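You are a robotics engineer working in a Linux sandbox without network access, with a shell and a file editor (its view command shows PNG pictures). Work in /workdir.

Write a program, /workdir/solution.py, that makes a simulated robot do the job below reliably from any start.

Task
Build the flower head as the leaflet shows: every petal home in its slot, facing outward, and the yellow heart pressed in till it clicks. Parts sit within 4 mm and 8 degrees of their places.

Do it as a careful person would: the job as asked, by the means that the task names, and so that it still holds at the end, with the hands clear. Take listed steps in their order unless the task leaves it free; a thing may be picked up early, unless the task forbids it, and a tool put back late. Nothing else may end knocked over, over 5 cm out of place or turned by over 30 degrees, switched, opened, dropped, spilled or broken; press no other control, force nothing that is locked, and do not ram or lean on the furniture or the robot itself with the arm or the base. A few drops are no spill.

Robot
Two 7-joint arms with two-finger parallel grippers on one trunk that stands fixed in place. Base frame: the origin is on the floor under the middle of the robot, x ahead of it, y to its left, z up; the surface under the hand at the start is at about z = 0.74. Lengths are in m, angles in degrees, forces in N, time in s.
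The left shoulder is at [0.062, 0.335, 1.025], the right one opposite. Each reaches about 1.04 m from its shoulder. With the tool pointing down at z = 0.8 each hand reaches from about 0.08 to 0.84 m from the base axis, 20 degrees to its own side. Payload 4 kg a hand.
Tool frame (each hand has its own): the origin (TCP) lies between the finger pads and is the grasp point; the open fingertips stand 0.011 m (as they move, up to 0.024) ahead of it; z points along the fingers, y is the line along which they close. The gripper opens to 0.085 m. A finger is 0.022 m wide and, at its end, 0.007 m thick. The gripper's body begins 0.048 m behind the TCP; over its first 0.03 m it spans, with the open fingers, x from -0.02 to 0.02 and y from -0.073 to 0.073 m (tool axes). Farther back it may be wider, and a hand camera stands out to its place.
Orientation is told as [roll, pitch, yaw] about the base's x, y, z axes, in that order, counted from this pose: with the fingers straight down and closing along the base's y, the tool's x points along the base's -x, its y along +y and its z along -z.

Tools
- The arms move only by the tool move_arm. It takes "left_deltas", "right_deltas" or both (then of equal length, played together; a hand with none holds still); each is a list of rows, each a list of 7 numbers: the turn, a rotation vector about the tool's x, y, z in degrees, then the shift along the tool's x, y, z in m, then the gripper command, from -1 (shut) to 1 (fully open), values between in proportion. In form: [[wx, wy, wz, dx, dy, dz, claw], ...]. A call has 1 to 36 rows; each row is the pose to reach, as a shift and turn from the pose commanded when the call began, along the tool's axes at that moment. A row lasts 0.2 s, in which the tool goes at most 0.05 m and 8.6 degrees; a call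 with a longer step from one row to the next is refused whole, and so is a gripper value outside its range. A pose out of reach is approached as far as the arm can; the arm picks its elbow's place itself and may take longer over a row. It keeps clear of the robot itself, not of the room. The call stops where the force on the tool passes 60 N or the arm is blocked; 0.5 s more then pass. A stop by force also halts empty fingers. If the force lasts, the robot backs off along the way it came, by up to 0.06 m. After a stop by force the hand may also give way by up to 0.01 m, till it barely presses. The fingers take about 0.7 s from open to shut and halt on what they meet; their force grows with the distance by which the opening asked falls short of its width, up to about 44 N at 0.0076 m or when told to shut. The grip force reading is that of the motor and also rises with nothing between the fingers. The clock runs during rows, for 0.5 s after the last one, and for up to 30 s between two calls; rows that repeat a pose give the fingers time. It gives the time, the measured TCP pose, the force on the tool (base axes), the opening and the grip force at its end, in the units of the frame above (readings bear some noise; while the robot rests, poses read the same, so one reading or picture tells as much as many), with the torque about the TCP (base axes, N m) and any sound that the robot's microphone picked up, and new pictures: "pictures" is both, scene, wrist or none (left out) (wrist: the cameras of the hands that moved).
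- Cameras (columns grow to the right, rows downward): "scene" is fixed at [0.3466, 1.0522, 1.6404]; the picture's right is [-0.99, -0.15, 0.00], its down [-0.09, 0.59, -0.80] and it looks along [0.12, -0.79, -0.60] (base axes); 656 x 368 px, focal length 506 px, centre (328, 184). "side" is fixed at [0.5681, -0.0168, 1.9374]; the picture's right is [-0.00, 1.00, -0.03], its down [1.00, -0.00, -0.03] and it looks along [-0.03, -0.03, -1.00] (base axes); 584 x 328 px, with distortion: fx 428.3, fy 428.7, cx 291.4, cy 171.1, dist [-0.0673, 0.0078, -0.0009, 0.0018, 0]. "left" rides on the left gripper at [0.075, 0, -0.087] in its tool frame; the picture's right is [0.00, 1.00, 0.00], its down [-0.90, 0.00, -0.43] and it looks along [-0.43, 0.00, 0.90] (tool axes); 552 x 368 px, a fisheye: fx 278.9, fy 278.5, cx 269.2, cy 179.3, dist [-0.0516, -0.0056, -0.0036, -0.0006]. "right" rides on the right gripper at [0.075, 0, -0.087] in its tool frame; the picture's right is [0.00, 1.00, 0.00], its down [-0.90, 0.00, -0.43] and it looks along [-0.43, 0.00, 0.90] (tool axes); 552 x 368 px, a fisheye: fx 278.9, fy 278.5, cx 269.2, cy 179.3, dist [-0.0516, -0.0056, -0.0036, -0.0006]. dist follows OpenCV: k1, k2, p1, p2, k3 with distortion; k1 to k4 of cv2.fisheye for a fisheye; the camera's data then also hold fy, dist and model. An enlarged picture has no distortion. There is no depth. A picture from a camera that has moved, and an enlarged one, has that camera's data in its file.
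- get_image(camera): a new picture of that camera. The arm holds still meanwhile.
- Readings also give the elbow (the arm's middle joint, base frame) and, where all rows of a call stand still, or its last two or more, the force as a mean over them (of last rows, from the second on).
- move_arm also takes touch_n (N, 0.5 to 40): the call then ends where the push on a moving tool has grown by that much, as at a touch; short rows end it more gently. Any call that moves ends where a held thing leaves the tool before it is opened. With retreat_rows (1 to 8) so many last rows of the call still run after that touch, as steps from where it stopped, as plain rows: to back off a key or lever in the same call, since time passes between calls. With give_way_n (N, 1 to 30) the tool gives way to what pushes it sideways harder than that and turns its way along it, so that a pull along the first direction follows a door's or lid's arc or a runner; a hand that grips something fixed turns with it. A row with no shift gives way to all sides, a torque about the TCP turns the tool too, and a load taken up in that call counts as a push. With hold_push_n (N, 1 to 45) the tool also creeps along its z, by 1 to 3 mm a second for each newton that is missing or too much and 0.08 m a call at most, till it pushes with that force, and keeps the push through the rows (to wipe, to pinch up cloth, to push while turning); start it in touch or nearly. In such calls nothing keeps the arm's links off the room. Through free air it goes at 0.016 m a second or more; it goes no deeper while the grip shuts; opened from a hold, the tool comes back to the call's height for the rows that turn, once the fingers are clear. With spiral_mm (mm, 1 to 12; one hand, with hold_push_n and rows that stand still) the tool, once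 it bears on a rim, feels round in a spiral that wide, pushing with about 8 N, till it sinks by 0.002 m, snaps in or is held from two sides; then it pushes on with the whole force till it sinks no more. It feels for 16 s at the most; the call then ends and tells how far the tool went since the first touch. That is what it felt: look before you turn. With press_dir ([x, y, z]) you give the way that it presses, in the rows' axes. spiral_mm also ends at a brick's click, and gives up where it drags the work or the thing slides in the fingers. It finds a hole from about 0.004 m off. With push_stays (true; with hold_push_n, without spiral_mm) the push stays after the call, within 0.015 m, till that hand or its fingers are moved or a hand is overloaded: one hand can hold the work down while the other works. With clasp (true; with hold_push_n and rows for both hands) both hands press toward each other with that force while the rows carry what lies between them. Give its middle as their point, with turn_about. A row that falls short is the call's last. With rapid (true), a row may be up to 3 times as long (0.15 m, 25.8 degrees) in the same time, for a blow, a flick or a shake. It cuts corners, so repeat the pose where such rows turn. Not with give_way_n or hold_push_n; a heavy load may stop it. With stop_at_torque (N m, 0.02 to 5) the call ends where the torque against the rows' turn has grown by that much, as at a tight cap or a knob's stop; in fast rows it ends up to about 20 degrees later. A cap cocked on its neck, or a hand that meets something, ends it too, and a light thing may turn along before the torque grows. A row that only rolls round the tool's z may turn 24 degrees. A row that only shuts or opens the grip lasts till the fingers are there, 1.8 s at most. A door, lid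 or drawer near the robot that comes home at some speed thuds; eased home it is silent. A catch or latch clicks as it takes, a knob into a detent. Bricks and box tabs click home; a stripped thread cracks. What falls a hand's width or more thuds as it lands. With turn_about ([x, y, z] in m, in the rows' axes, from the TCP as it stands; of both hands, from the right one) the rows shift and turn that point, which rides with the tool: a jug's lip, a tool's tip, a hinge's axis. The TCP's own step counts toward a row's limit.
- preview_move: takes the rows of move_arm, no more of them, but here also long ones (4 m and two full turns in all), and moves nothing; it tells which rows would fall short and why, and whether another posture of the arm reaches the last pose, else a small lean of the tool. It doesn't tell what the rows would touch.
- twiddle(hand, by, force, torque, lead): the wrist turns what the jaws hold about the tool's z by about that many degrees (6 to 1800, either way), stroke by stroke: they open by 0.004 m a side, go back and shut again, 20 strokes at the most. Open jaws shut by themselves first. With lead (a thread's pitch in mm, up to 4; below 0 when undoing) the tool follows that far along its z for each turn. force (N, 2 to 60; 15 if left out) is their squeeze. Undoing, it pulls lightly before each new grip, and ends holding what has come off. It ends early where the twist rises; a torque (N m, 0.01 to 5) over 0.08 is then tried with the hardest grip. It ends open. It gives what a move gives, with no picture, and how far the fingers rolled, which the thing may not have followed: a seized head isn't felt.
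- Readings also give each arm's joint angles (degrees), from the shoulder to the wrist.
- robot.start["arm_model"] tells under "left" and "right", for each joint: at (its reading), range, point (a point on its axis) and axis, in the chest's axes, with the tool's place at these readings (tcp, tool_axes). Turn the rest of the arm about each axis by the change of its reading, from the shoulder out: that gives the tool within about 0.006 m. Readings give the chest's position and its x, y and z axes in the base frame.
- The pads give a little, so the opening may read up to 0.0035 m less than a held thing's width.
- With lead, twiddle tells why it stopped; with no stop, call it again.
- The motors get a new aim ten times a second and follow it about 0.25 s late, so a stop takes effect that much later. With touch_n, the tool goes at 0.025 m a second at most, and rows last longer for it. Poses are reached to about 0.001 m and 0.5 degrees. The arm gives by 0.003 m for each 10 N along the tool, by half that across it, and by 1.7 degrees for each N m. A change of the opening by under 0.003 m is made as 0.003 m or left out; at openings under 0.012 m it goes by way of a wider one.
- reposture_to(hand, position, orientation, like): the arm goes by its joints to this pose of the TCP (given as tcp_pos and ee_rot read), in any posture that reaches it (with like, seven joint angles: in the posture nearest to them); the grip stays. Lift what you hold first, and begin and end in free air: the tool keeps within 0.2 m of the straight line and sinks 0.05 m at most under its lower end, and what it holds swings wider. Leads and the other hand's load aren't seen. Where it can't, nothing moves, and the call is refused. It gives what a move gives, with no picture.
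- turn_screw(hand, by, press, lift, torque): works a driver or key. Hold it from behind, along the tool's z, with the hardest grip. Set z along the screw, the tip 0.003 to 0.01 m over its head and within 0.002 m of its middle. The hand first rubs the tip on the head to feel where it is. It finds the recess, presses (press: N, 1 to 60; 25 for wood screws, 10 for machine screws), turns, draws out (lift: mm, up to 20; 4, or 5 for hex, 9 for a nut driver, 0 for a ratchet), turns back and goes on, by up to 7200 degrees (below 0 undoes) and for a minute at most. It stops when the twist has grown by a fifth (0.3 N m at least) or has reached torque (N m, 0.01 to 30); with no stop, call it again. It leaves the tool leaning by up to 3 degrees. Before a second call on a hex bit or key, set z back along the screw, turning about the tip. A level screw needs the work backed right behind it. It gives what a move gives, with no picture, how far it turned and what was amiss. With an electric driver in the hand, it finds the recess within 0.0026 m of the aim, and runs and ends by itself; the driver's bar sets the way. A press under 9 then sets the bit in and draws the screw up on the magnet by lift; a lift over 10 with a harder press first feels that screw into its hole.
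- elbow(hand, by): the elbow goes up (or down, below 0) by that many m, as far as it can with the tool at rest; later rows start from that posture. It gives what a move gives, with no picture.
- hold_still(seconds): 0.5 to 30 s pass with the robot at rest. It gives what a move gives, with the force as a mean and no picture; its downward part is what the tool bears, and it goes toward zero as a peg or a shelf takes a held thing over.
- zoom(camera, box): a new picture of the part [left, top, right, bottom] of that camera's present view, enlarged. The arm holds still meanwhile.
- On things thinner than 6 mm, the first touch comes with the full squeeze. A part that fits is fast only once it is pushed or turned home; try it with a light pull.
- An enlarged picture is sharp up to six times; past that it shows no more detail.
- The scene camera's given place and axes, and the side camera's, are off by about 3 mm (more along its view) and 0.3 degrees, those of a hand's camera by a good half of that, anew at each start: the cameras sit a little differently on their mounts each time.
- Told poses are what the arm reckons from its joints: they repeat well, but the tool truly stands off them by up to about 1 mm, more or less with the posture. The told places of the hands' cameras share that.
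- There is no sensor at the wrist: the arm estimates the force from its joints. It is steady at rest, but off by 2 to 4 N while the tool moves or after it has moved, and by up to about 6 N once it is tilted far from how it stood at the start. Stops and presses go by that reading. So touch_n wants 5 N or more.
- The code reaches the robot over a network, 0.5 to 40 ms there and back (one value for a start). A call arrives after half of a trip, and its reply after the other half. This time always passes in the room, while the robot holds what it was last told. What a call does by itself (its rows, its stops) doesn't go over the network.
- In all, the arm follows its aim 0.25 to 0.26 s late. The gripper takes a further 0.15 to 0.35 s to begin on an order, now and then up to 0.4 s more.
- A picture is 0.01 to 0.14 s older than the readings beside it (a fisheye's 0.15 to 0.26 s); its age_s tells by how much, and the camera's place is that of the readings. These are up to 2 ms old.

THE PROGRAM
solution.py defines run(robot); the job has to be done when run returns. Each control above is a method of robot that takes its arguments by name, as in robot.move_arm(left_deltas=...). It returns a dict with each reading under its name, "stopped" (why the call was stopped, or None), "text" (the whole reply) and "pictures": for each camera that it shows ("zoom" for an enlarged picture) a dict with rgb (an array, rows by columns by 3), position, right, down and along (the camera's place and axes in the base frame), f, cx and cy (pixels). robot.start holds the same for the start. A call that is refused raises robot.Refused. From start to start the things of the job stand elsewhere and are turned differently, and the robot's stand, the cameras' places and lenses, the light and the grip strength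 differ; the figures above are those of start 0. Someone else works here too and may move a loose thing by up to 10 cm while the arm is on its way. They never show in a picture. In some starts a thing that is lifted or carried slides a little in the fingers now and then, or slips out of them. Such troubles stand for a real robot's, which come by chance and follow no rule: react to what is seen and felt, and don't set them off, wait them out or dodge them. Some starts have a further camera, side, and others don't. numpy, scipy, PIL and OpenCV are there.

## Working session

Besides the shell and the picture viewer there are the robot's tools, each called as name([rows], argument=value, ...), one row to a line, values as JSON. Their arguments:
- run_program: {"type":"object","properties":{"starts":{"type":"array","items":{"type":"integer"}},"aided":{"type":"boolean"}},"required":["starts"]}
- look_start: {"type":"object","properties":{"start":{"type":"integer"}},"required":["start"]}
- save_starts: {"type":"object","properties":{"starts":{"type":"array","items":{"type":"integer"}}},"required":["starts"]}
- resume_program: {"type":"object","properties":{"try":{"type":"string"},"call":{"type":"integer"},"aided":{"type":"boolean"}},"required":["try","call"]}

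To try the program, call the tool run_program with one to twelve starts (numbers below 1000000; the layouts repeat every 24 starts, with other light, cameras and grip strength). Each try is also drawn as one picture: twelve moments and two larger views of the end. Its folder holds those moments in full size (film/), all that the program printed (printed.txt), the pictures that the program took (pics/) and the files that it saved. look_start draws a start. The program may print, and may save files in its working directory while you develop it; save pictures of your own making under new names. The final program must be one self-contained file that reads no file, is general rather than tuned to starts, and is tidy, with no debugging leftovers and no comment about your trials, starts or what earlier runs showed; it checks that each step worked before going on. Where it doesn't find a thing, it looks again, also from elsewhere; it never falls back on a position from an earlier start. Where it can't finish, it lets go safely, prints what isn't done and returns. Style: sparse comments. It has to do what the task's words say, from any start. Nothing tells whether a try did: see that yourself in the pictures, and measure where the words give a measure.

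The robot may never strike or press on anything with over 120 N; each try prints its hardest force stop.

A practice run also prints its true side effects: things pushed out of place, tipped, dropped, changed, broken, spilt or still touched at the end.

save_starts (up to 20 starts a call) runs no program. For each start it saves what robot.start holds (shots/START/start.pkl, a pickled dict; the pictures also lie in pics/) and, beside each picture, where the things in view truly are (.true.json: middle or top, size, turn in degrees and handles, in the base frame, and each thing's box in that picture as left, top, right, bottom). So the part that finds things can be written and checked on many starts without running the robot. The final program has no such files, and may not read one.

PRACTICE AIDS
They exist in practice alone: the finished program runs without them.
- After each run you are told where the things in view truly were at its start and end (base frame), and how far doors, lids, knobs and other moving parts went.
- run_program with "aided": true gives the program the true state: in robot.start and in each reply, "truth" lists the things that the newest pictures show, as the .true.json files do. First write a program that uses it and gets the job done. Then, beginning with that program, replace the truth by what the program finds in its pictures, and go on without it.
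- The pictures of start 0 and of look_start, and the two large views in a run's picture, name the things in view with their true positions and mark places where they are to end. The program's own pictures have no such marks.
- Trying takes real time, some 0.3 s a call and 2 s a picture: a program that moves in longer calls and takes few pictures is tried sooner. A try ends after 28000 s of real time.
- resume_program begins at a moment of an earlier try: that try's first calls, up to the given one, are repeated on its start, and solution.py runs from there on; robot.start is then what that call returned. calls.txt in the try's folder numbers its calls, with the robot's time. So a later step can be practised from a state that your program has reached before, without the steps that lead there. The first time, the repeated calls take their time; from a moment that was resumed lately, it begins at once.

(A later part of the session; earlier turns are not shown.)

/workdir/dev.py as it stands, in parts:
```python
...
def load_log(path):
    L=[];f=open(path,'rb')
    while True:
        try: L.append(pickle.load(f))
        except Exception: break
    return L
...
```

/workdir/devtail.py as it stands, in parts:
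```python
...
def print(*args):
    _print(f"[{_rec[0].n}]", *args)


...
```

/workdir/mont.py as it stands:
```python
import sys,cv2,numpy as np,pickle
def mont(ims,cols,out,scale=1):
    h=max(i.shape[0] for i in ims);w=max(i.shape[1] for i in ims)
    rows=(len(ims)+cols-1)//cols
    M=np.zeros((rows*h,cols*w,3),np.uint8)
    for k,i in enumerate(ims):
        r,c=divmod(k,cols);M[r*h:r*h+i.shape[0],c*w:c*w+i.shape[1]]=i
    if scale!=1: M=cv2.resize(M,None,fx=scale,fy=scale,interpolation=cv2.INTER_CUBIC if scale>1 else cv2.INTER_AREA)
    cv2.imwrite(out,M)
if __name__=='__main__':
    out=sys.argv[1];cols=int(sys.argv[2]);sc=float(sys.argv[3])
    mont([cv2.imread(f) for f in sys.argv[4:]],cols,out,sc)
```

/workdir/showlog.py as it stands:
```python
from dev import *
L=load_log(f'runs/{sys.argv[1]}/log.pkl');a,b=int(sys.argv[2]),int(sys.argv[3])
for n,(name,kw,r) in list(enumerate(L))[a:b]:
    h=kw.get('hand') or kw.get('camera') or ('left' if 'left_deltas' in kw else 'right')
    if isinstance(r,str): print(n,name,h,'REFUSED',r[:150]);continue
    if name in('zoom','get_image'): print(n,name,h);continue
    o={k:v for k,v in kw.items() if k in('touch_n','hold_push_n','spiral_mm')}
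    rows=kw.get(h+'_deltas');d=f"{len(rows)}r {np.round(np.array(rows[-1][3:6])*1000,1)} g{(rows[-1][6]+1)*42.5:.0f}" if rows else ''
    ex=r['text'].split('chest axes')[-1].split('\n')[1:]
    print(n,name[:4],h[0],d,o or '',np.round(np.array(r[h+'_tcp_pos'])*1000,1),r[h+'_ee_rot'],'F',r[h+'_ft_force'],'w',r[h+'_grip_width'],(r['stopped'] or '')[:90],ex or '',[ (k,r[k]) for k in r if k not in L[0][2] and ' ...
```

View /workdir/v/a.png

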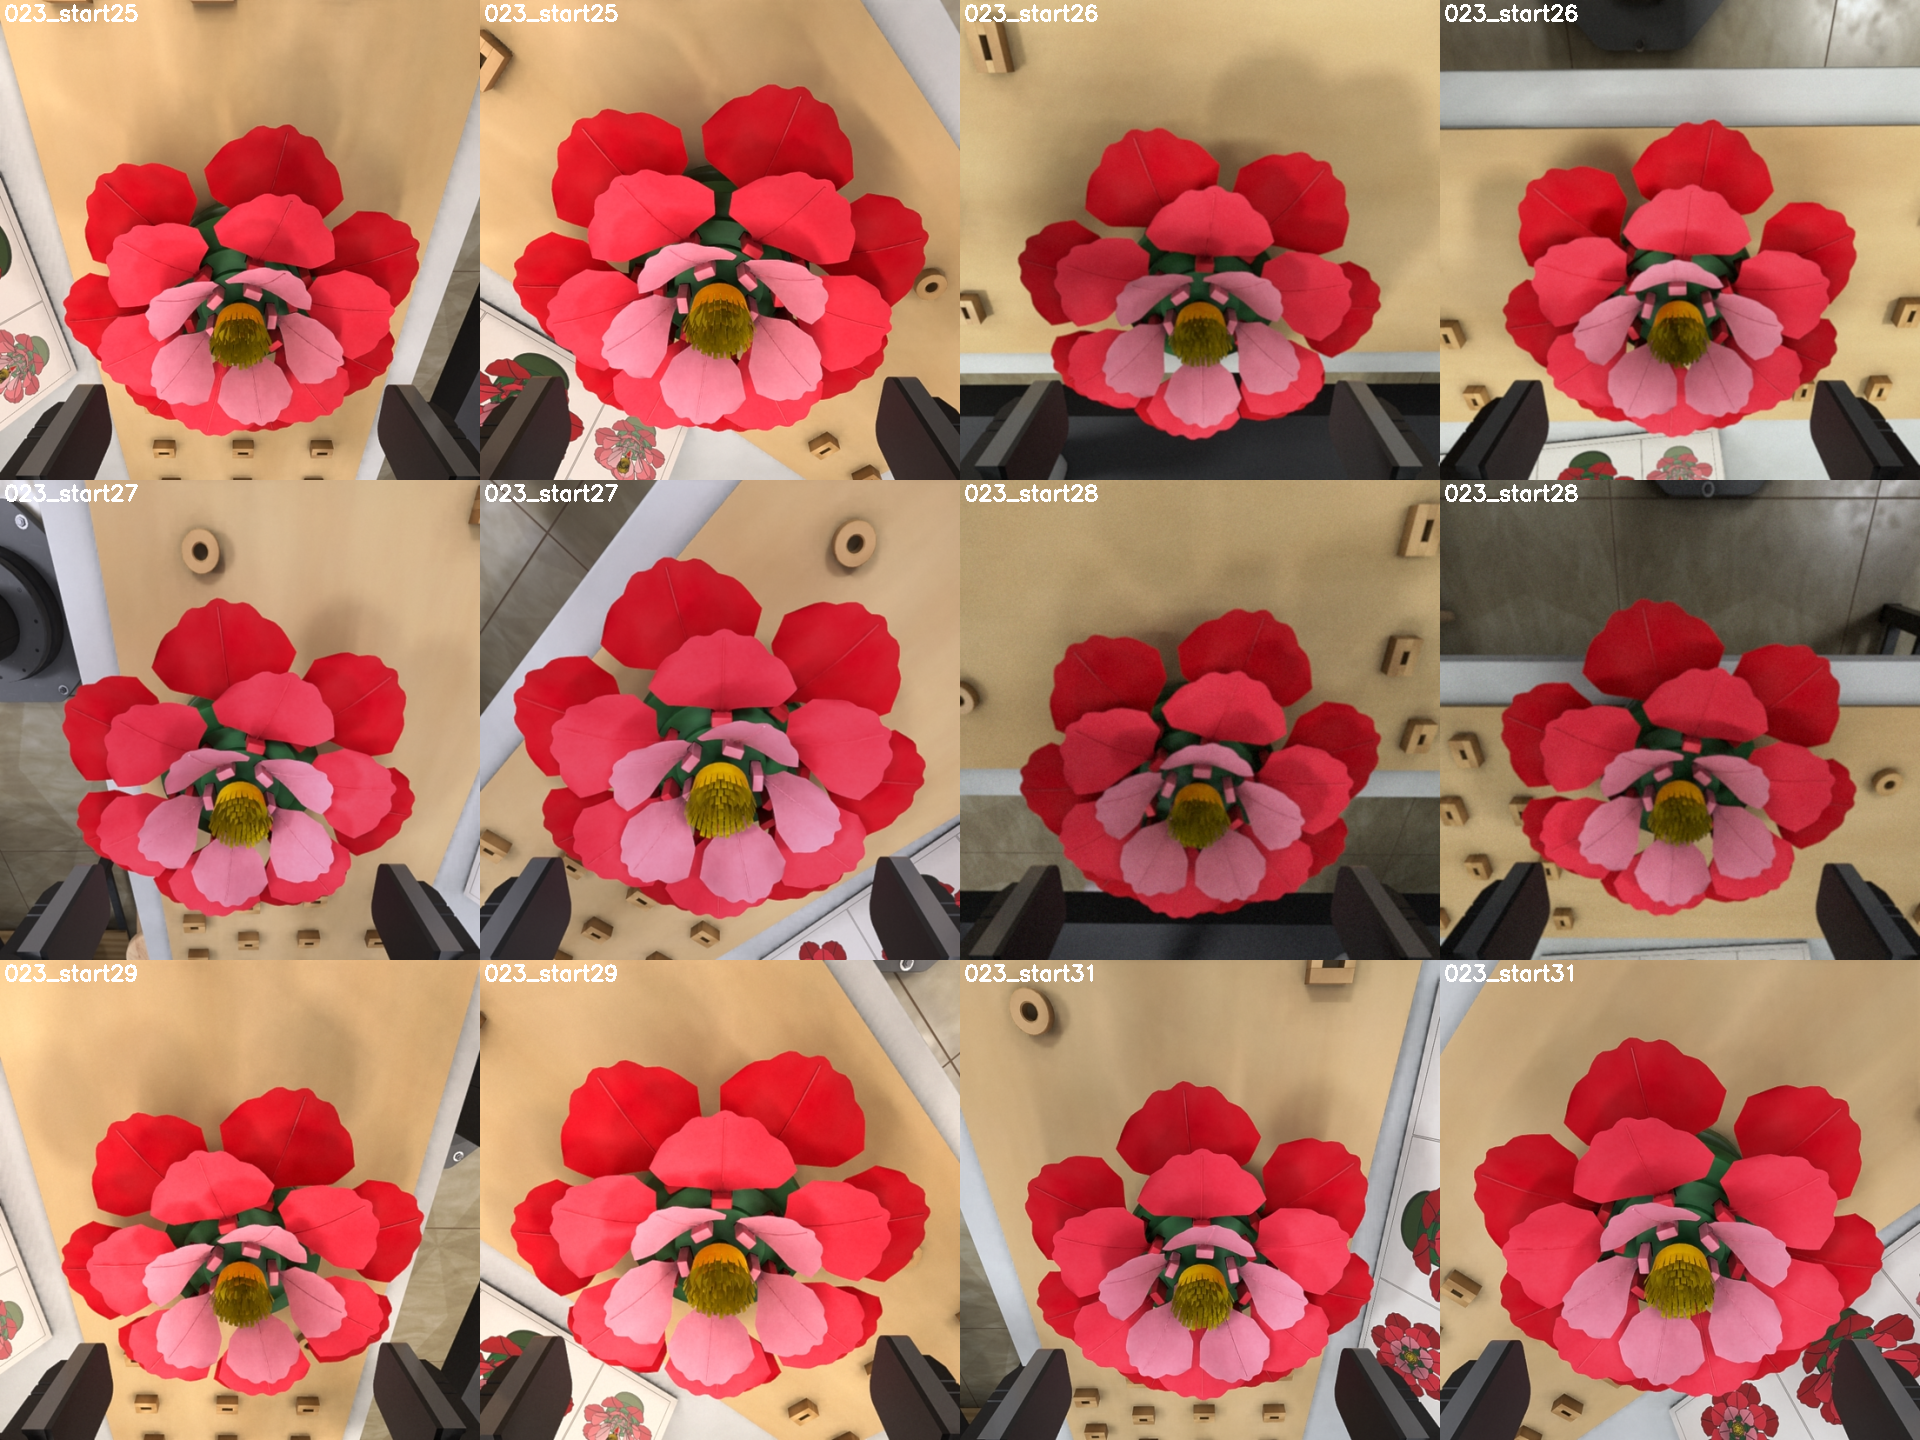

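```bash
cd /workdir; python3 showlog.py 023_start31 598 612; cat src/e_plans.py
```

```text
598 zoom left
599 repo r   [ 543.7 -193.2 1028.2] [0.2, -41.7, 80.0] F [-1.3, -2.0, 0.6] w 0.0852   
600 move r 2r [-0.  0.  0.] g85  [ 543.6 -193.1 1028.2] [0.1, -41.8, 80.1] F [-1.3, -1.9, 0.6] w 0.0852   
601 zoom right
602 move l 6r [ -0.9  -0.2 109. ] g0  [600.   35.5 886.4] [-0.3, -0.8, 11.3] F [-0.5, -1.1, -0.6] w 0.0127   
603 zoom left
604 move l 1r [-0.3  0.2  1.8] g0  [600.7  35.6 884.7] [0.2, -0.6, 11.8] F [0.3, -1.4, -1.3] w 0.0127   
605 move l 8r [ 0.2  0.  14. ] g0 {'touch_n': 7} [600.6  35.1 871.5] [0.0, -0.4, 11.7] F [-1.7, -2.1, 0.9] w 0.0127   
606 move l 10r [ 0.2  0.  19.2] g0 {'touch_n': 14} [600.2  35.  865.5] [0.0, -0.6, 11.7] F [-0.6, -2.3, 0.5] w 0.0127 stopped in row 10 (left hand): the force on the tool changed by as much as was asked; the  ["stopped in row 10 (left hand): the force on the tool changed by as much as was asked; the commanded pose now lies on the row's line, as far along as the tool got"] [('stopped in row 10 (left hand)', "the force on the tool changed by as much as was asked; the commanded pose now lies on the row's line, as far along as the tool got")]
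607 move l 1r [-0. -0. -0.] g17  [600.   34.9 865.7] [-0.1, -0.5, 11.7] F [-1.7, -2.7, 1.7] w 0.0127   
608 move l 8r [ -0.6   0.  -90. ] g17  [600.1  35.8 902. ] [-0.1, -0.6, 11.7] F [-0.7, -1.1, -2.2] w 0.0168 stopped in row 4 (left hand): the held thing left the tool; the commanded pose is now the  ['stopped in row 4 (left hand): the held thing left the tool; the commanded pose is now the measured one'] [('stopped in row 4 (left hand)', 'the held thing left the tool; the commanded pose is now the measured one')]
609 repo r   [ 249.9 -559.6 1079.6] [-0.1, 0.2, 139.7] F [0.4, -0.7, 2.4] w 0.0852   
610 move r 2r [0. 0. 0.] g85  [ 250.1 -559.5 1079.8] [-0.1, 0.2, 139.7] F [0.5, -0.7, 2.4] w 0.0852   
611 move l 1r [ -0.3  -0.  -28. ] g17  [599.9  35.8 930.1] [-0.1, -0.6, 11.7] F [0.1, -1.5, -2.5] w 0.0168   
# ---------------------------------------------------------------- planning

HOVER, LOOK_BACK, CARRY_Z = 0.08, 0.055, 0.885
EASY_COST, GOOD_COST = 4, 7
APPROACH = [np.array([0, 0, -back]) for back in (0, 0.008, 0.018, 0.03, 0.045)]
HOLDS = {  # width, its slack, half sizes of the face, depth of the grip (all mm), cost
    "block": (12.8, 3, (2, 9), 0, 0), "head": (42, 4, (0, 10), 6, 0),
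    "tang": (5.5, 2.5, (4, 8), 0, 3), "blade": (3.5, 2.7, (6, 8), 6, 4), "tip": (0,)}
SKEWS = (((0, 0),), ((4, 0), (-4, 0), (8, 0), (-8, 0)),  # roll and twist of the tool, in tiers
         ((15, 0), (-15, 0), (28, 0), (-28, 0), (0, 20), (0, -20)))
RELEASES = ((0, 0), (-15, 0), (-30, 0), (20, 0), (-45, 0), (40, 0), (60, 0),  # pitch and roll
            (15, 45), (15, -45), (25, 80), (25, -80))


@dataclass(eq=False)
class Grip:
    """A direction from which to take a part, with the shifts of the tool that suit it."""
    hold: str
    lean: float
    skew: float
    taken: np.ndarray  # the tool in the part's frame before the fingers shut
    settled: np.ndarray  # and once they have squared the part up
    offsets: np.ndarray
    costs: np.ndarray

    @property
    def width(self):
        return HOLDS[self.hold][0] * MM

    @property
    def release(self):
        return round(self.width + {"block": 0.0042, "blade": 0.02}.get(self.hold, 0.007), 4)

    def fixed(self, settled):
        return replace(self, settled=settled, offsets=np.zeros((1, 3)), costs=np.zeros(1))


@cache
def hold_frame(kind, hold):
    """The middle between the faces that the pads take; y runs across them."""
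    if hold == "blade":
        inner, tip = table_of(BLADE_RIBS[kind])[-2:]
        x, _, z = tip - inner
        return shift(*tip) @ turn("YZ", np.degrees(np.arctan2(x, z)), 90) @ shift(z=-0.012)
    height, quarter = {"block": (10, 0), "head": (32, 0), "tang": (-6, 90)}[hold]
    return shift(z=height * MM) @ turn("z", quarter)


def grip_frame(kind, hold, lean, spin, flip, roll, twist):
    return (hold_frame(kind, hold) @ turn("ZY", spin, -lean) @ DOWN @ turn("XZ", roll, twist + flip)
            @ shift(z=HOLDS[hold][3] * MM - FINGERTIP))


@cache
def make_grip(kind, hold, lean, spin, flip, roll, twist):
    width, _, (half_x, half_z), _, cost = HOLDS[hold]
    taken = grip_frame(kind, hold, lean, spin, flip, roll, twist)
    settled = grip_frame(kind, hold, lean, spin, flip, 0, 0)
    offsets = grid(np.arange(-9, 9.1, 1.5), [0], np.arange(-3, 7.6, 1.5)).reshape(-1, 3) * MM
    face = grid(np.linspace(-half_x, half_x, 3), [0], np.linspace(-half_z, half_z, 10))
    face = apply(hold_frame(kind, hold), face.reshape(-1, 3) * MM)
    cloud = SHAPES[kind].cloud if kind == HEART else np.r_[SHAPES[kind].cloud, SHAPES[kind].neck]
    x, y = cloud[:, 0] / MM, np.abs(cloud[:, 1]) / MM
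    untouched = cloud[{"block": (x > 3.2) & (y > 5.5), "head": y < 0, "tang": x > 3.2,
                       "blade": norm(cloud - face.mean(0), axis=1) > 0.022}[hold]]
    local = apply(inv(settled), face) - offsets[:, None]
    inside = np.minimum(0.011 - np.abs(local[..., 0]), FINGERTIP - local[..., 2])
    cover = np.clip(inside / (2.5 * MM), 0, 1).mean(1)
    room = np.minimum(gaps(settled, width * MM, untouched, offsets),
                      swept_gaps(taken, (width + 12) * MM, untouched, offsets, APPROACH))
    skew = abs(roll) + abs(twist)
    costs = (cost + skew / 6 + 0.5 * tightness(room, 0) + 6 * np.maximum(0, 0.62 - cover)
             + np.abs(offsets[:, 0]) * 20 * (1 + 5 * (hold in ("head", "blade"))))
    good = np.isfinite(costs) & (cover > (0.9 if hold == "blade" else 0.28))
    return Grip(hold, lean, skew, taken, settled, offsets[good], costs[good])


@dataclass
class Taking:
    arm: Arm
    part: Thing
    grip: Grip
    opening: float
    costs: np.ndarray  # for each of the grip's offsets
    way_in: list  # shifts along the base's axes, from the hover down to the place to look from
    way_out: list
    direct: bool = True
    push: np.ndarray = None  # the fingers' way, where they only push the part

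    @property
    def cost(self):
        return self.costs.min()

    @property
    def offset(self):
        return shift(*self.grip.offsets[self.costs.argmin()])

    @property
    def tool(self):
        return self.part.pose @ self.grip.taken @ self.offset


def area(pose):
    return "area", *np.round(pose[:2, 3] / 0.06)


def contacts(tree, points):
    """The share of the points that touch the tree's."""
    return np.isfinite(tree.query(points, distance_upper_bound=0.0025)[0]).mean(-1)


def cheapest(*takings):
    return min((t for t in takings if t and t.cost < np.inf), key=lambda t: t.cost, default=None)


class Planner:
    """Chooses hand, grip and destination in a given world."""

    def __init__(self, world, arms, failures=(), bold=False):
        self.world, self.arms, self.failures, self.bold = world, arms, failures, bold
        self.fixed = world.fixed_cloud()
        self.flower = np.concatenate([t.cloud for t in (world.hub, *world.seated.values())])
        self.spots = {}

    def cloud(self, without):
        loose = [] if self.bold else [t.cloud for t in self.world.loose if t is not without]
        return np.concatenate([self.fixed, self.flower, *loose])

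    def later(self, part):
        """The planner for the time when only one seat is left for that part."""
        world = copy(self.world)
        world.loose = [t for t in world.loose if t.kind > part.kind]
        world.seated = {(kind, index): world.seated_part(kind, index)
                        for kind in range(part.kind + 1) for index in range(RINGS[kind][0])}
        del world.seated[part.kind, (self.world.free_seats(part.kind) or [0])[0]]
        return Planner(world, self.arms)

    def grips(self, part, direct, skews):
        erect = part.kind == HEART and abs(part.pose[2, 2]) > 0.9
        holds = ["head" if part.kind == HEART else "block"]
        if not (direct or part.sunk or part.kind == HEART):
            holds += ["tang"] + ["blade"] * (skews is SKEWS[0])
        leans = range(-10, 51, 10) if direct else range(-180, 180, 15)
        spins = range(0, 360, 30) if erect else [0]
        flips = [0] if direct or erect else [0, 180]
        for *key, skew in product(holds, leans, spins, flips, skews):
            if tilt(part.pose @ grip_frame(part.kind, *key, *skew)) < 66:
                grip = make_grip(part.kind, *key, *skew)
                if len(grip.offsets):
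                    yield grip

    def takings(self, part, grips):
        cloud = self.cloud(part)
        cloud = cloud[norm(cloud - part.middle, axis=1) < 0.55]
        neighbours = [t.cloud for t in self.world.loose
                      if t is not part and norm(t.middle - part.middle) < 0.2]
        trees = cKDTree(self.flower), cKDTree(np.concatenate([np.zeros((1, 3)), *neighbours]))
        body = (part.cloud[part.shape.cloud[:, 2] > 0] if part.sunk else part.cloud)[::2]
        for grip in grips:
            tool = part.pose @ grip.taken
            back, free = -tool[:3, 2], UP * (0.022 if part.sunk else 0.008)
            for detour in (0, 0.06, 0.12):
                corner = back * max(LOOK_BACK, detour)
                way_in = [corner + UP * max(0, CARRY_Z - tool[2, 3] - corner[2]), corner,
                          back * LOOK_BACK]
                corner = free + back * detour
                way_out = [free, corner, corner + UP * max(0.02, CARRY_Z - tool[2, 3] - corner[2])]
                costs = {arm: arm.reach(moved(tool, way_in[0]), tool, moved(tool, way_out[2]),
                                        care=PLANNING)[0] for arm in self.arms}
                if min(costs.values()) == np.inf:
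                    break
                inward, outward = (np.linspace(way[:-1], way[1:], 6).reshape(-1, 3)
                                   for way in (np.array(way_in), np.array(way_out)))
                if (gaps(tool, 0.06, cloud, inward @ tool[:3, :3]).min() < 0.006
                        or gaps(tool, grip.width, cloud, outward @ tool[:3, :3]).min() < 0.002):
                    continue
                caught, covered = (contacts(tree, body + outward[:, None]).max() for tree in trees)
                if caught <= 1.5 * contacts(trees[0], body):
                    opening, fit_costs = self.opening(grip, tool, cloud)
                    for arm, cost in costs.items():
                        cost += 2.5 * (covered > 0) + self.setbacks(arm, part, grip)
                        if np.isfinite(cost + fit_costs.min()):
                            yield Taking(arm, part, grip, opening, fit_costs + cost, way_in, way_out)
                    break

    def setbacks(self, arm, part, grip):
        return sum(1 + (failed.arm is arm) + (failed.grip is grip)
                   for failed in self.failures if failed.grip.hold == grip.hold
                   and norm(failed.part.middle - part.middle) < 0.03)

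    def opening(self, grip, tool, cloud):
        """The opening with which to come in, and the cost for each of the grip's offsets."""
        shut = np.minimum(floor_gaps(self.world, tool, grip.width, grip.offsets),
                          gaps(tool, grip.width, cloud, grip.offsets))
        choices = []
        askew = grip.skew > 10 or grip.hold == "blade"
        for spare, cost in [(0.024, 0)] if askew else ((0.016, 0), (0.008, 0.7)):
            width = grip.width + spare
            room = np.minimum.reduce([shut, swept_gaps(tool, width, cloud, grip.offsets, APPROACH),
                                      floor_gaps(self.world, tool, width, grip.offsets)])
            choices.append((width, tightness(room) + grip.costs + cost + (tilt(tool) / 55) ** 2))
        return min(choices, key=lambda choice: choice[1].min())

    def placing_costs(self, arm, grip, pose, cloud):
        """The cost of lowering the part to that pose, letting go and backing off."""
        tool = pose @ grip.settled
        cost, _ = arm.reach(raised(tool, HOVER), tool, raised(backed(tool, 0.03), 0.06),
                            care=RUNNING if arm.held else PLANNING)
        if cost == np.inf or tilt(tool) > (75 if arm.held else 66):
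            return np.full(len(grip.offsets), np.inf)
        rises = np.outer((0.012, 0.03, 0.055, HOVER), tool[2, :3])
        room = np.minimum.reduce([
            swept_gaps(tool, grip.width, cloud, grip.offsets, rises),
            swept_gaps(tool, grip.release, cloud, grip.offsets, APPROACH[:4]),
            floor_gaps(self.world, tool, grip.release, grip.offsets)])
        return cost + tightness(room, -MM if arm.held else MM) + (tilt(tool) / 35) ** 2

    def best_seat(self, arm, part, grip, costs):
        """Costs over the offsets, and the index and spin, of the seat that suits the grip best."""
        cloud, best = self.cloud(part), (np.full(len(costs), np.inf), None, None)
        cloud = cloud[(norm(cloud - self.world.hub.middle, axis=1) < 0.5) & (cloud[:, 2] > 0.8)]
        spins = range(0, 360, 24) if part.kind == HEART else [0]
        options = []
        for index, spin in product(self.world.free_seats(part.kind), spins):
            pose = self.world.seat_pose(part.kind, index) @ turn("z", spin)
            tried = self.world.attempts[part.kind, index] / 2
            options.append((arm.reach(pose @ grip.settled)[0] + tried, tried, index, spin, pose))
        for cost, tried, index, spin, pose in sorted(options, key=lambda option: option[0])[:4]:
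            if cost < np.inf:
                total = costs + tried + self.placing_costs(arm, grip, pose, cloud)
                if total.min() < best[0].min():
                    best = total, index, spin
        return best

    def direct_plan(self, part, tiers=2):
        def bound(taking):
            return taking.cost + (taking.grip.lean / 35) ** 2

        best = None
        for skews in SKEWS[:tiers]:
            for taking in sorted(self.takings(part, self.grips(part, True, skews)), key=bound):
                if best and bound(taking) > best.cost - 0.2:
                    break
                taking.costs = self.best_seat(taking.arm, part, taking.grip, taking.costs)[0]
                best = cheapest(best, taking)
            if best and best.cost < EASY_COST:
                break
        return best

    def free_spots(self, part):
        """Places on the board where the part can lie, best those from which it can be seated."""
        if part in self.spots:
            return self.spots[part]
        world, shape = self.world, part.shape
        rest = shift(z=BOARD_Z) @ resting(part.kind, turn("y", LYING_PITCH[part.kind]))
        body = thin(apply(rest, shape.cloud) * [1, 1, 0], 0.008)
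        handle = apply(rest, [[0, 0, 0.03 if part.kind == HEART else 0.008]]) * [1, 1, 0]
        others = [t.cloud for t in world.loose if t is not part]
        flat = cKDTree(thin(np.concatenate([self.fixed, *others]) * [1, 1, 0], 3 * MM))
        places = apply(world.board, grid(*(np.arange(0.03 - half, half - 0.02, 0.015)
                                           for half in BOARD_HALF), [0]).reshape(-1, 3))[:, :2]
        places = places[norm(places - world.hub.pose[:2, 3], axis=1) > 0.165]
        options = np.c_[np.repeat(places, 12, 0), np.tile(np.arange(12) * 30, len(places))]
        room = flat.query(placed(options, handle))[0][:, 0] - 0.014
        options, room = options[room > 0.006], room[room > 0.006]
        room = np.minimum(room, flat.query(placed(options, body))[0].min(1))
        wrists = placed(options, np.array([[0.16, 0, 0]]))[:, 0]
        spans = np.min([norm((wrists - arm.shoulder)[:, :2], axis=1) for arm in self.arms], 0)
        from_hub = norm(placed(options, handle)[:, 0, :2] - world.hub.pose[:2, 3], axis=1)
        merit = (np.minimum(room, 0.016) * 120 - np.abs(spans - 0.42) * 5
                 - np.maximum(0, 0.2 - from_hub) * 30 + 3 * np.minimum(0, room - 0.003) / MM)
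        later, found = self.later(part), []
        for _ in range(30):
            if sum(cost < 10 for cost, _ in found) >= 7 or not len(merit) or merit.max() < -8:
                break
            x, y, bearing = options[merit.argmax()]
            pose = shift(x, y) @ turn("z", bearing) @ rest
            plan = later.direct_plan(Thing(part.kind, pose), 1)
            found.append(((plan.cost if plan else 12) - merit.max() + 2, pose))
            merit[(norm(options[:, :2] - [x, y], axis=1) < 0.06)
                  & (np.cos(np.radians(options[:, 2] - bearing)) > 0.6)] = -np.inf
        self.spots[part] = sorted(found, key=lambda spot: spot[0])[:12]
        return self.spots[part]

    def best_spot(self, arm, part, grip, costs):
        """Costs over the offsets, the pose to let go in and the pose in which it will lie."""
        cloud, best = self.cloud(part), (np.full(len(costs), np.inf), None, None)
        for (pitch, roll), (spot_cost, rest) in product(RELEASES, self.free_spots(part)):
            extra = spot_cost + abs(pitch) / 15 + abs(roll) / 20 + self.world.attempts[area(rest)]
            if costs.min() + extra >= best[0].min() or LYING_PITCH[part.kind] + pitch < 10:
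                continue
            pivot = shift(*(part.shape.middle if pitch > 0 else (0, 0, -0.015)))
            pose = rest @ pivot @ turn("YZ", pitch, roll) @ inv(pivot)
            drop = BOARD_Z + MM - apply(pose, part.shape.cloud)[:, 2].min()
            floor = floor_gaps(self.world, pose @ grip.settled, grip.release, grip.offsets)
            pose = raised(pose, np.clip(4 * MM - floor[costs.argmin()], drop, drop + 0.015))
            total = costs + extra + self.placing_costs(arm, grip, pose, cloud)
            if total.min() < best[0].min():
                best = total, pose, rest
        return best

    def staging_plan(self, part):
        best = None
        for skews in SKEWS[:3 - part.sunk]:
            takings = sorted(self.takings(part, self.grips(part, False, skews)),
                             key=lambda taking: taking.cost)
            for n, taking in enumerate(takings[:60]):
                if best and (n > 3 and best.cost < 10 or taking.cost > best.cost - 2):
                    break
                taking.costs = self.best_spot(taking.arm, part, taking.grip, taking.costs)[0]
                taking.direct = False
                best = cheapest(best, taking)
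            if best and best.cost < 2 * GOOD_COST:
                break
        return best

    def shifts(self, part, cloud):
        """Shifts that are open to a lying part, each with a cost that is low if it can be taken."""
        world, body, ways = self.world, thin(part.cloud, 4 * MM), []
        trees = cKDTree(cloud), cKDTree(self.flower)
        handy = world.hub.middle[:2] + [[0, 0.27], [0, -0.27]]
        for way in np.r_[circle(0.02, 0, 12), circle(0.05, 0, 12)]:
            swept = body + np.linspace(0, way, 8)[:, None]
            rubs, pushes = (contacts(tree, swept) for tree in trees)
            off_board = (np.abs(apply(inv(world.board), swept)[..., :2]) - BOARD_HALF).max((1, 2))
            if pushes.max() <= pushes[0] and off_board[-1] < max(off_board[0], 0) + 0.005:
                distance = norm((part.middle + way)[:2] - handy, axis=1).min()
                ways.append((200 * rubs[1:].mean() + 100 * distance, way))
        alone = Planner(world, self.arms, bold=True)
        for cost, way in sorted(ways, key=lambda entry: entry[0])[:10]:
            there = replace(part, pose=moved(part.pose, way))
            taking = cheapest(*alone.takings(there, alone.grips(there, False, SKEWS[0])))
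            yield cost + (taking.cost if taking else 20), way

    def stances(self, part, way):
        """Places for the shut fingertips behind the part, as grips."""
        outward, bearing = (np.degrees(np.arctan2(y, x))
                            for x, y, _ in (part.middle - self.world.hub.middle, way))
        for share, lean, spin in product((0.6, 0, 1), (0, 25, 50), (0, 180)):
            spot = apply(part.pose, share * part.shape.middle)
            tool = (shift(*spot) @ turn("ZYZ", outward, lean, bearing - outward + spin) @ DOWN
                    @ shift(z=-FINGERTIP))
            backs = np.outer(np.arange(-0.02, 0.09, 0.002), -unit(way)) @ tool[:3, :3]
            tool = raised(tool, 3 * MM - floor_gaps(self.world, tool, 0, backs).min())
            clear = swept_gaps(tool, 0, part.cloud, backs[10:], APPROACH) > 4 * MM
            if clear.any() and not clear[0]:
                taken = inv(part.pose) @ tool @ shift(*backs[10 + clear.argmax()])
                yield Grip("tip", 0, 0, taken, taken, np.zeros((1, 3)), np.array([abs(share - 0.6) * 8]))

    def pushing_plan(self, part):
        """Pushes a part that no grip suits to a better place."""
        if part.sunk or self.world.attempts["pushes"] > 8:
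            return None
        cloud, plans = self.cloud(part), []
        for cost, way in self.shifts(part, cloud):
            push = way + 0.006 * unit(way)
            for taking in self.takings(part, self.stances(part, way)):
                tool = taking.tool
                if (gaps(tool, 0, cloud, np.linspace(0, push, 8) @ tool[:3, :3]).min() > 2 * MM
                        and taking.arm.reach(tool, raised(moved(tool, push), 0.03))[0] < np.inf):
                    plans.append(replace(taking, costs=taking.costs + cost, direct=False, push=push))
        return cheapest(*plans)

    def clearing_plan(self):
        """Moves a later part away from where the flower's spread would shut it in."""
        for part in self.world.loose:
            reach = norm(part.cloud[:, :2] - self.world.hub.pose[:2, 3], axis=1).min()
            if part.kind > LARGE and not part.cleared and reach < 0.19:
                plan = self.later(part).direct_plan(part)
                part.cleared = bool(plan) and plan.cost < GOOD_COST
                if not part.cleared and (plan := self.staging_plan(part) or self.pushing_plan(part)):
                    return plan
        return None

    def next_plan(self, kind):
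        if kind == LARGE and (plan := self.clearing_plan()):
            return plan
        parts = sorted((t for t in self.world.loose if t.kind == kind), key=lambda t: t.sunk)
        best = None
        for part in parts:
            best = cheapest(best, self.direct_plan(part))
            if best and best.cost < EASY_COST:
                break
        if best and best.cost < GOOD_COST:
            return best
        return (cheapest(best, *map(self.staging_plan, parts))
                or cheapest(*map(self.pushing_plan, parts)))
```

```bash
cd /workdir; python3 showlog.py 023_start29 492 545 | cut -c1-230
```

```text
492 zoom right
493 move r 2r [  0.   -0.2 -43.9] g85  [496.2  29.  999.7] [-0.1, 0.0, -35.0] F [-0.5, -1.4, 0.4] w 0.0851   
494 repo r   [ 371.3 -217.4  999.8] [0.3, 41.5, 61.2] F [-2.1, -2.3, 1.6] w 0.0851   
495 move r 4r [-73.7  -0.3  83.4] g85  [ 370.8 -216.9  888.4] [0.3, 41.6, 61.2] F [-0.9, -0.3, 2.4] w 0.0851   
496 move r 4r [-38.2  -0.2  43.3] g85  [ 371.1 -217.4  830.9] [0.3, 41.5, 61.2] F [-1.8, -0.6, 3.3] w 0.0851   
497 zoom right
498 move r 1r [ 0. -0.  0.] g29  [ 371.1 -217.4  831. ] [0.3, 41.5, 61.2] F [-1.9, -0.6, 3.4] w 0.0291   
499 move r 2r [-1.5  2.7 14.8] g29  [ 364.8 -223.7  818.9] [-2.9, 41.4, 58.4] F [-0.8, -1.6, 1.4] w 0.0291   
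500 move r 9r [-0.  0. 40.] g29 {'touch_n': 9} [ 352.6 -247.4  788.8] [-2.9, 41.4, 58.4] F [0.0, -1.0, 2.7] w 0.0291   
501 move r 1r [-0.  0. -0.] g0  [ 352.6 -247.4  788.9] [-2.9, 41.4, 58.4] F [-0.9, -2.0, 3.0] w 0.0131   
502 move r 2r [ 5.3 -0.3 -6. ] g0  [ 352.3 -247.4  796.8] [-2.9, 41.4, 58.4] F [-1.6, -1.1, 0.5] w 0.0131   
503 move r 6r [ 60.2  -3.6 -68.1] g0  [ 352.4 -246.7  888.3] [-2.9, 41.4, 58.4] F [0.3, -0.9, 2.0] w 0.0131   
504 move r 3r [ 74.1  -4.4 -83.8] g0  [ 351.9 -247.2 1000.4] [-3.0, 41.4, 58.4] F [-2.6, -1.7, 0.2] w 0.0131   
505 repo r   [ 471.    38.4 1000. ] [0.3, -10.0, -179.4] F [-1.4, -1.4, 1.1] w 0.0131   
506 move r 2r [ 0.8 -0.   4.5] g0  [471.7  38.4 995.7] [0.3, -10.0, -179.5] F [-1.7, -1.9, 2.3] w 0.0131   
507 zoom right
508 zoom left
509 repo r   [478.5  27.5 995.2] [0.2, -10.2, -107.5] F [-1.1, -1.0, 1.0] w 0.0131   
510 move r 2r [-0.  0.  0.] g0  [478.7  27.4 995.2] [0.2, -10.2, -107.5] F [-1.1, -1.1, 1.0] w 0.0131   
511 zoom right
512 zoom left
513 move r 6r [ 20.    0.3 106.7] g0  [479.7  27.8 886.7] [-0.1, -9.8, -107.5] F [-0.9, -1.9, 0.1] w 0.0131   
514 zoom right
515 move r 1r [0.6 0.  1.7] g0  [479.8  28.  885.2] [0.4, -9.5, -107.5] F [-1.7, -2.2, -0.6] w 0.0131   
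516 move r 8r [ 2.3 -0.  13.8] g0 {'touch_n': 7} [479.9  27.6 879.9] [0.4, -9.7, -107.6] F [-0.9, -1.2, 2.4] w 0.0131 stopped in row 6 (right hand): the force on the tool changed by as much as was asked; the  ["stopped in row 6 (r
517 move r 7r [ -8.4   0.3 -49.3] g0  [479.7  28.5 930.3] [0.3, -9.5, -107.6] F [-0.3, -1.4, 1.0] w 0.0131   
518 move r 2r [-11.8   0.5 -69.1] g0  [ 480.3   27.3 1000.2] [0.3, -9.5, -107.5] F [-0.6, -1.0, 0.8] w 0.0131   
519 repo r   [492.1  44.7 999.7] [-0.2, -9.4, 36.7] F [-0.7, -1.9, 1.2] w 0.0131   
520 move r 2r [0.7 0.  4.1] g0  [492.1  45.  995.4] [-0.2, -9.4, 36.7] F [-1.2, -0.8, 1.8] w 0.0131   
521 zoom right
522 zoom left
523 move r 6r [ 17.1   1.  108.3] g0  [491.4  45.5 886.4] [-0.2, -11.8, 38.5] F [-1.6, -1.8, 0.9] w 0.0131   
524 zoom right
525 move r 1r [-0.7 -0.1  2.3] g0  [493.5  46.2 883.8] [-0.2, -11.7, 37.9] F [-1.4, -0.1, -0.1] w 0.0131   
526 move r 8r [ 2.8  0.  13.7] g0 {'touch_n': 7} [492.8  46.2 879.9] [-0.2, -11.7, 37.9] F [-2.2, -0.6, -0.5] w 0.0131 stopped in row 5 (right hand): the force on the tool changed by as much as was asked; the  ["stopped in row 5 (
527 move r 7r [-10.1  -0.2 -49. ] g0  [493.2  46.1 929.5] [-0.2, -11.7, 37.9] F [-2.0, -1.0, 1.2] w 0.0131   
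528 move r 2r [-14.2  -0.2 -68.6] g0  [ 493.    46.  1000.5] [-0.2, -11.7, 37.9] F [-0.5, -1.6, 1.6] w 0.0131   
529 repo r   [478.9  28.7 999.7] [0.2, -11.6, -105.6] F [-0.7, -0.2, -0.4] w 0.0131   
530 move r 2r [ 1.  -0.   4.6] g0  [478.7  28.5 994.9] [0.2, -11.6, -105.6] F [-1.8, -1.7, 1.8] w 0.0131   
531 zoom right
532 move l 3r [-61.4   0.  -68.1] g85  [ 579.2  245.9 1120.5] [0.1, -41.8, -114.9] F [0.0, 0.7, -1.0] w 0.0851   
533 repo l   [ 525.8  253.5 1150.8] [-0.1, -41.9, -114.9] F [0.7, -2.2, -1.5] w 0.0851   
534 repo l   [ 344.7  220.1 1150.6] [-0.1, -42.2, -44.9] F [0.7, -0.4, 0.1] w 0.0851   
535 repo l   [ 321.4  199.7 1120.3] [0.0, -42.2, -44.9] F [1.0, -0.4, 1.1] w 0.0851   
536 move l 4r [61.4  0.  68.1] g85  [ 321.4  200.7 1028. ] [-0.1, -42.1, -44.9] F [0.4, 0.4, 0.1] w 0.0851   
537 zoom left
538 move r 6r [ 23.1   0.2 107.4] g0  [478.9  28.9 885.2] [-0.1, -12.4, -105.6] F [-2.6, -2.0, 1.9] w 0.0131   
539 zoom right
540 move r 1r [0.8 0.7 1.6] g0  [480.2  29.1 883.9] [-0.1, -12.4, -105.6] F [-0.8, 0.3, 1.1] w 0.0131   
541 move r 8r [ 3.   0.  13.7] g0 {'touch_n': 7} [479.7  29.1 871. ] [-0.2, -12.6, -105.5] F [-4.0, -3.9, 4.3] w 0.0131   
542 move r 10r [ 4.1  0.  18.8] g0 {'touch_n': 14} [479.3  29.4 864.5] [-0.1, -12.6, -105.5] F [-3.7, -1.9, 2.2] w 0.0131 stopped in row 9 (right hand): the force on the tool changed by as much as was asked; the  ["stopped in row 
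543 move r 1r [-0.  0.  0.] g17  [478.6  30.  864.5] [-0.3, -12.7, -105.5] F [-3.3, -0.7, 1.7] w 0.0163   
544 move r 6r [-13.1  -0.1 -88.6] g17  [481.6  35.3 953.5] [0.0, -12.4, -105.6] F [-1.3, -1.9, 1.6] w 0.0173   
```

```bash
cd /workdir; cat showlog.py; cat > t25.py <<'E'
from dev import *
import glob,sys
from collections import Counter
tot=Counter()
for d in sorted(glob.glob('runs/02[13]_*')+glob.glob('runs/01[456]_*')):
    try: L=load_log(d+'/log.pkl')
    except Exception as e: print(d,e); continue
    last={}
    for n,l in enumerate(L):
        name,kw,r=l[:3]
        if name!='move_arm' or isinstance(r,str): continue
        h='left' if 'left_deltas' in kw else 'right'
        rows=kw[h+'_deltas']; g=(rows[-1][6]+1)/2*85
        if h in last and abs(last[h]-g)>0.5:
            w=r[h+'_grip_width']*1000; f=r[h+'_gripper_force']
            if g>0.1:
                tot['open']+=1
                if abs(w-g)>1.5: print(d,n,len(rows),'asked',round(g,1),'from',round(last[h],1),'got',round(w,1),'force',f)
            else:
                tot['shut']+=1
                if f<25: print(d,n,len(rows),'shut got',round(w,1),'force',f)
        last[h]=g
print(tot)
E
python3 t25.py
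```

```text
from dev import *
L=load_log(f'runs/{sys.argv[1]}/log.pkl');a,b=int(sys.argv[2]),int(sys.argv[3])
for n,(name,kw,r) in list(enumerate(L))[a:b]:
    h=kw.get('hand') or kw.get('camera') or ('left' if 'left_deltas' in kw else 'right')
    if isinstance(r,str): print(n,name,h,'REFUSED',r[:150]);continue
    if name in('zoom','get_image'): print(n,name,h);continue
    o={k:v for k,v in kw.items() if k in('touch_n','hold_push_n','spiral_mm')}
    rows=kw.get(h+'_deltas');d=f"{len(rows)}r {np.round(np.array(rows[-1][3:6])*1000,1)} g{(rows[-1][6]+1)*42.5:.0f}" if rows else ''
    ex=r['text'].split('chest axes')[-1].split('\n')[1:]
    print(n,name[:4],h[0],d,o or '',np.round(np.array(r[h+'_tcp_pos'])*1000,1),r[h+'_ee_rot'],'F',r[h+'_ft_force'],'w',r[h+'_grip_width'],(r['stopped'] or '')[:90],ex or '',[ (k,r[k]) for k in r if k not in L[0][2] and 'mean force' not in k and 'allow' not in k] or '')
runs/014_start1 221 1 asked 10.8 from 28.8 got 13.3 force 18.0
runs/014_start2 643 1 asked 18.3 from 0.0 got 14.8 force 0.0
runs/015_start4 729 1 asked 18.3 from 0.0 got 14.1 force 0.1
runs/015_start7 725 1 asked 18.3 from 0.0 got 14.8 force 0.0
runs/016_start10 391 1 asked 10.8 from 28.8 got 13.2 force 19.2
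runs/016_start3 248 1 asked 10.8 from 28.8 got 13.6 force 18.5
runs/016_start3 274 1 asked 10.8 from 28.8 got 13.3 force 18.1
runs/016_start3 393 1 asked 10.8 from 28.8 got 13.6 force 18.7
runs/016_start3 419 1 asked 10.8 from 28.8 got 13.6 force 16.8
runs/016_start3 445 1 asked 10.8 from 28.8 got 13.6 force 17.7
runs/021_start34 391 1 asked 10.8 from 28.8 got 13.2 force 19.1
runs/021_start34 393 5 shut got 13.2 force 18.7
runs/021_start34 423 1 asked 10.8 from 28.8 got 13.2 force 16.0
runs/023_start27 248 1 asked 10.8 from 28.8 got 13.6 force 18.9
runs/023_start27 274 1 asked 10.8 from 28.8 got 13.6 force 18.8
runs/023_start27 389 1 asked 10.8 from 28.8 got 13.3 force 18.2
runs/023_start27 415 1 asked 10.8 from 28.8 got 13.3 force 19.7
runs/023_start27 441 1 asked 10.8 from 28.8 got 13.6 force 17.9
runs/023_start27 573 1 asked 17.0 from 0.0 got 13.9 force 0.0
runs/023_start28 703 1 asked 17.0 from 0.0 got 13.2 force 0.1
runs/023_start29 70 1 shut got 42.4 force 23.7
runs/023_start29 98 1 shut got 13.1 force 23.4
runs/023_start29 124 1 shut got 12.8 force 23.9
runs/023_start29 148 1 shut got 13.1 force 23.9
runs/023_start29 172 1 shut got 12.8 force 23.9
runs/023_start29 196 1 shut got 12.8 force 23.7
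runs/023_start29 222 1 shut got 12.8 force 23.5
runs/023_start29 248 1 shut got 12.8 force 24.4
runs/023_start29 283 1 shut got 13.1 force 24.7
runs/023_start29 311 1 shut got 12.8 force 23.6
runs/023_start29 335 1 shut got 12.8 force 24.5
runs/023_start29 361 1 shut got 13.1 force 23.9
runs/023_start29 385 1 shut got 13.1 force 23.5
runs/023_start29 411 1 shut got 13.1 force 23.9
runs/023_start29 448 1 shut got 12.8 force 23.8
runs/023_start29 476 1 shut got 13.1 force 23.8
runs/023_start29 501 1 shut got 13.1 force 24.0
runs/023_start29 554 1 shut got 13.1 force 22.9
runs/023_start29 582 1 shut got 13.1 force 23.9
runs/023_start29 597 1 asked 17.0 from 0.0 got 13.1 force 0.1
runs/023_start29 617 1 shut got 44.8 force 24.5
runs/023_start31 68 1 shut got 13.7 force 24.8
runs/023_start31 96 1 shut got 13.2 force 24.6
runs/023_start31 122 1 shut got 12.7 force 24.4
runs/023_start31 146 1 shut got 13.2 force 24.9
runs/023_start31 170 1 shut got 13.2 force 24.9
runs/023_start31 194 1 shut got 12.7 force 24.9
runs/023_start31 220 1 shut got 12.7 force 24.9
runs/023_start31 361 1 shut got 13.2 force 24.9
runs/023_start31 385 1 shut got 12.7 force 24.9
runs/023_start31 446 1 shut got 13.2 force 24.4
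runs/023_start31 472 1 shut got 13.2 force 24.8
runs/023_start31 534 1 shut got 12.7 force 24.9
runs/023_start31 560 1 shut got 12.7 force 24.9
runs/023_start31 607 1 asked 17.0 from 0.0 got 12.7 force 3.9
runs/023_start31 660 1 shut got 15.6 force 24.8
Counter({'open': 1428, 'shut': 470})
```

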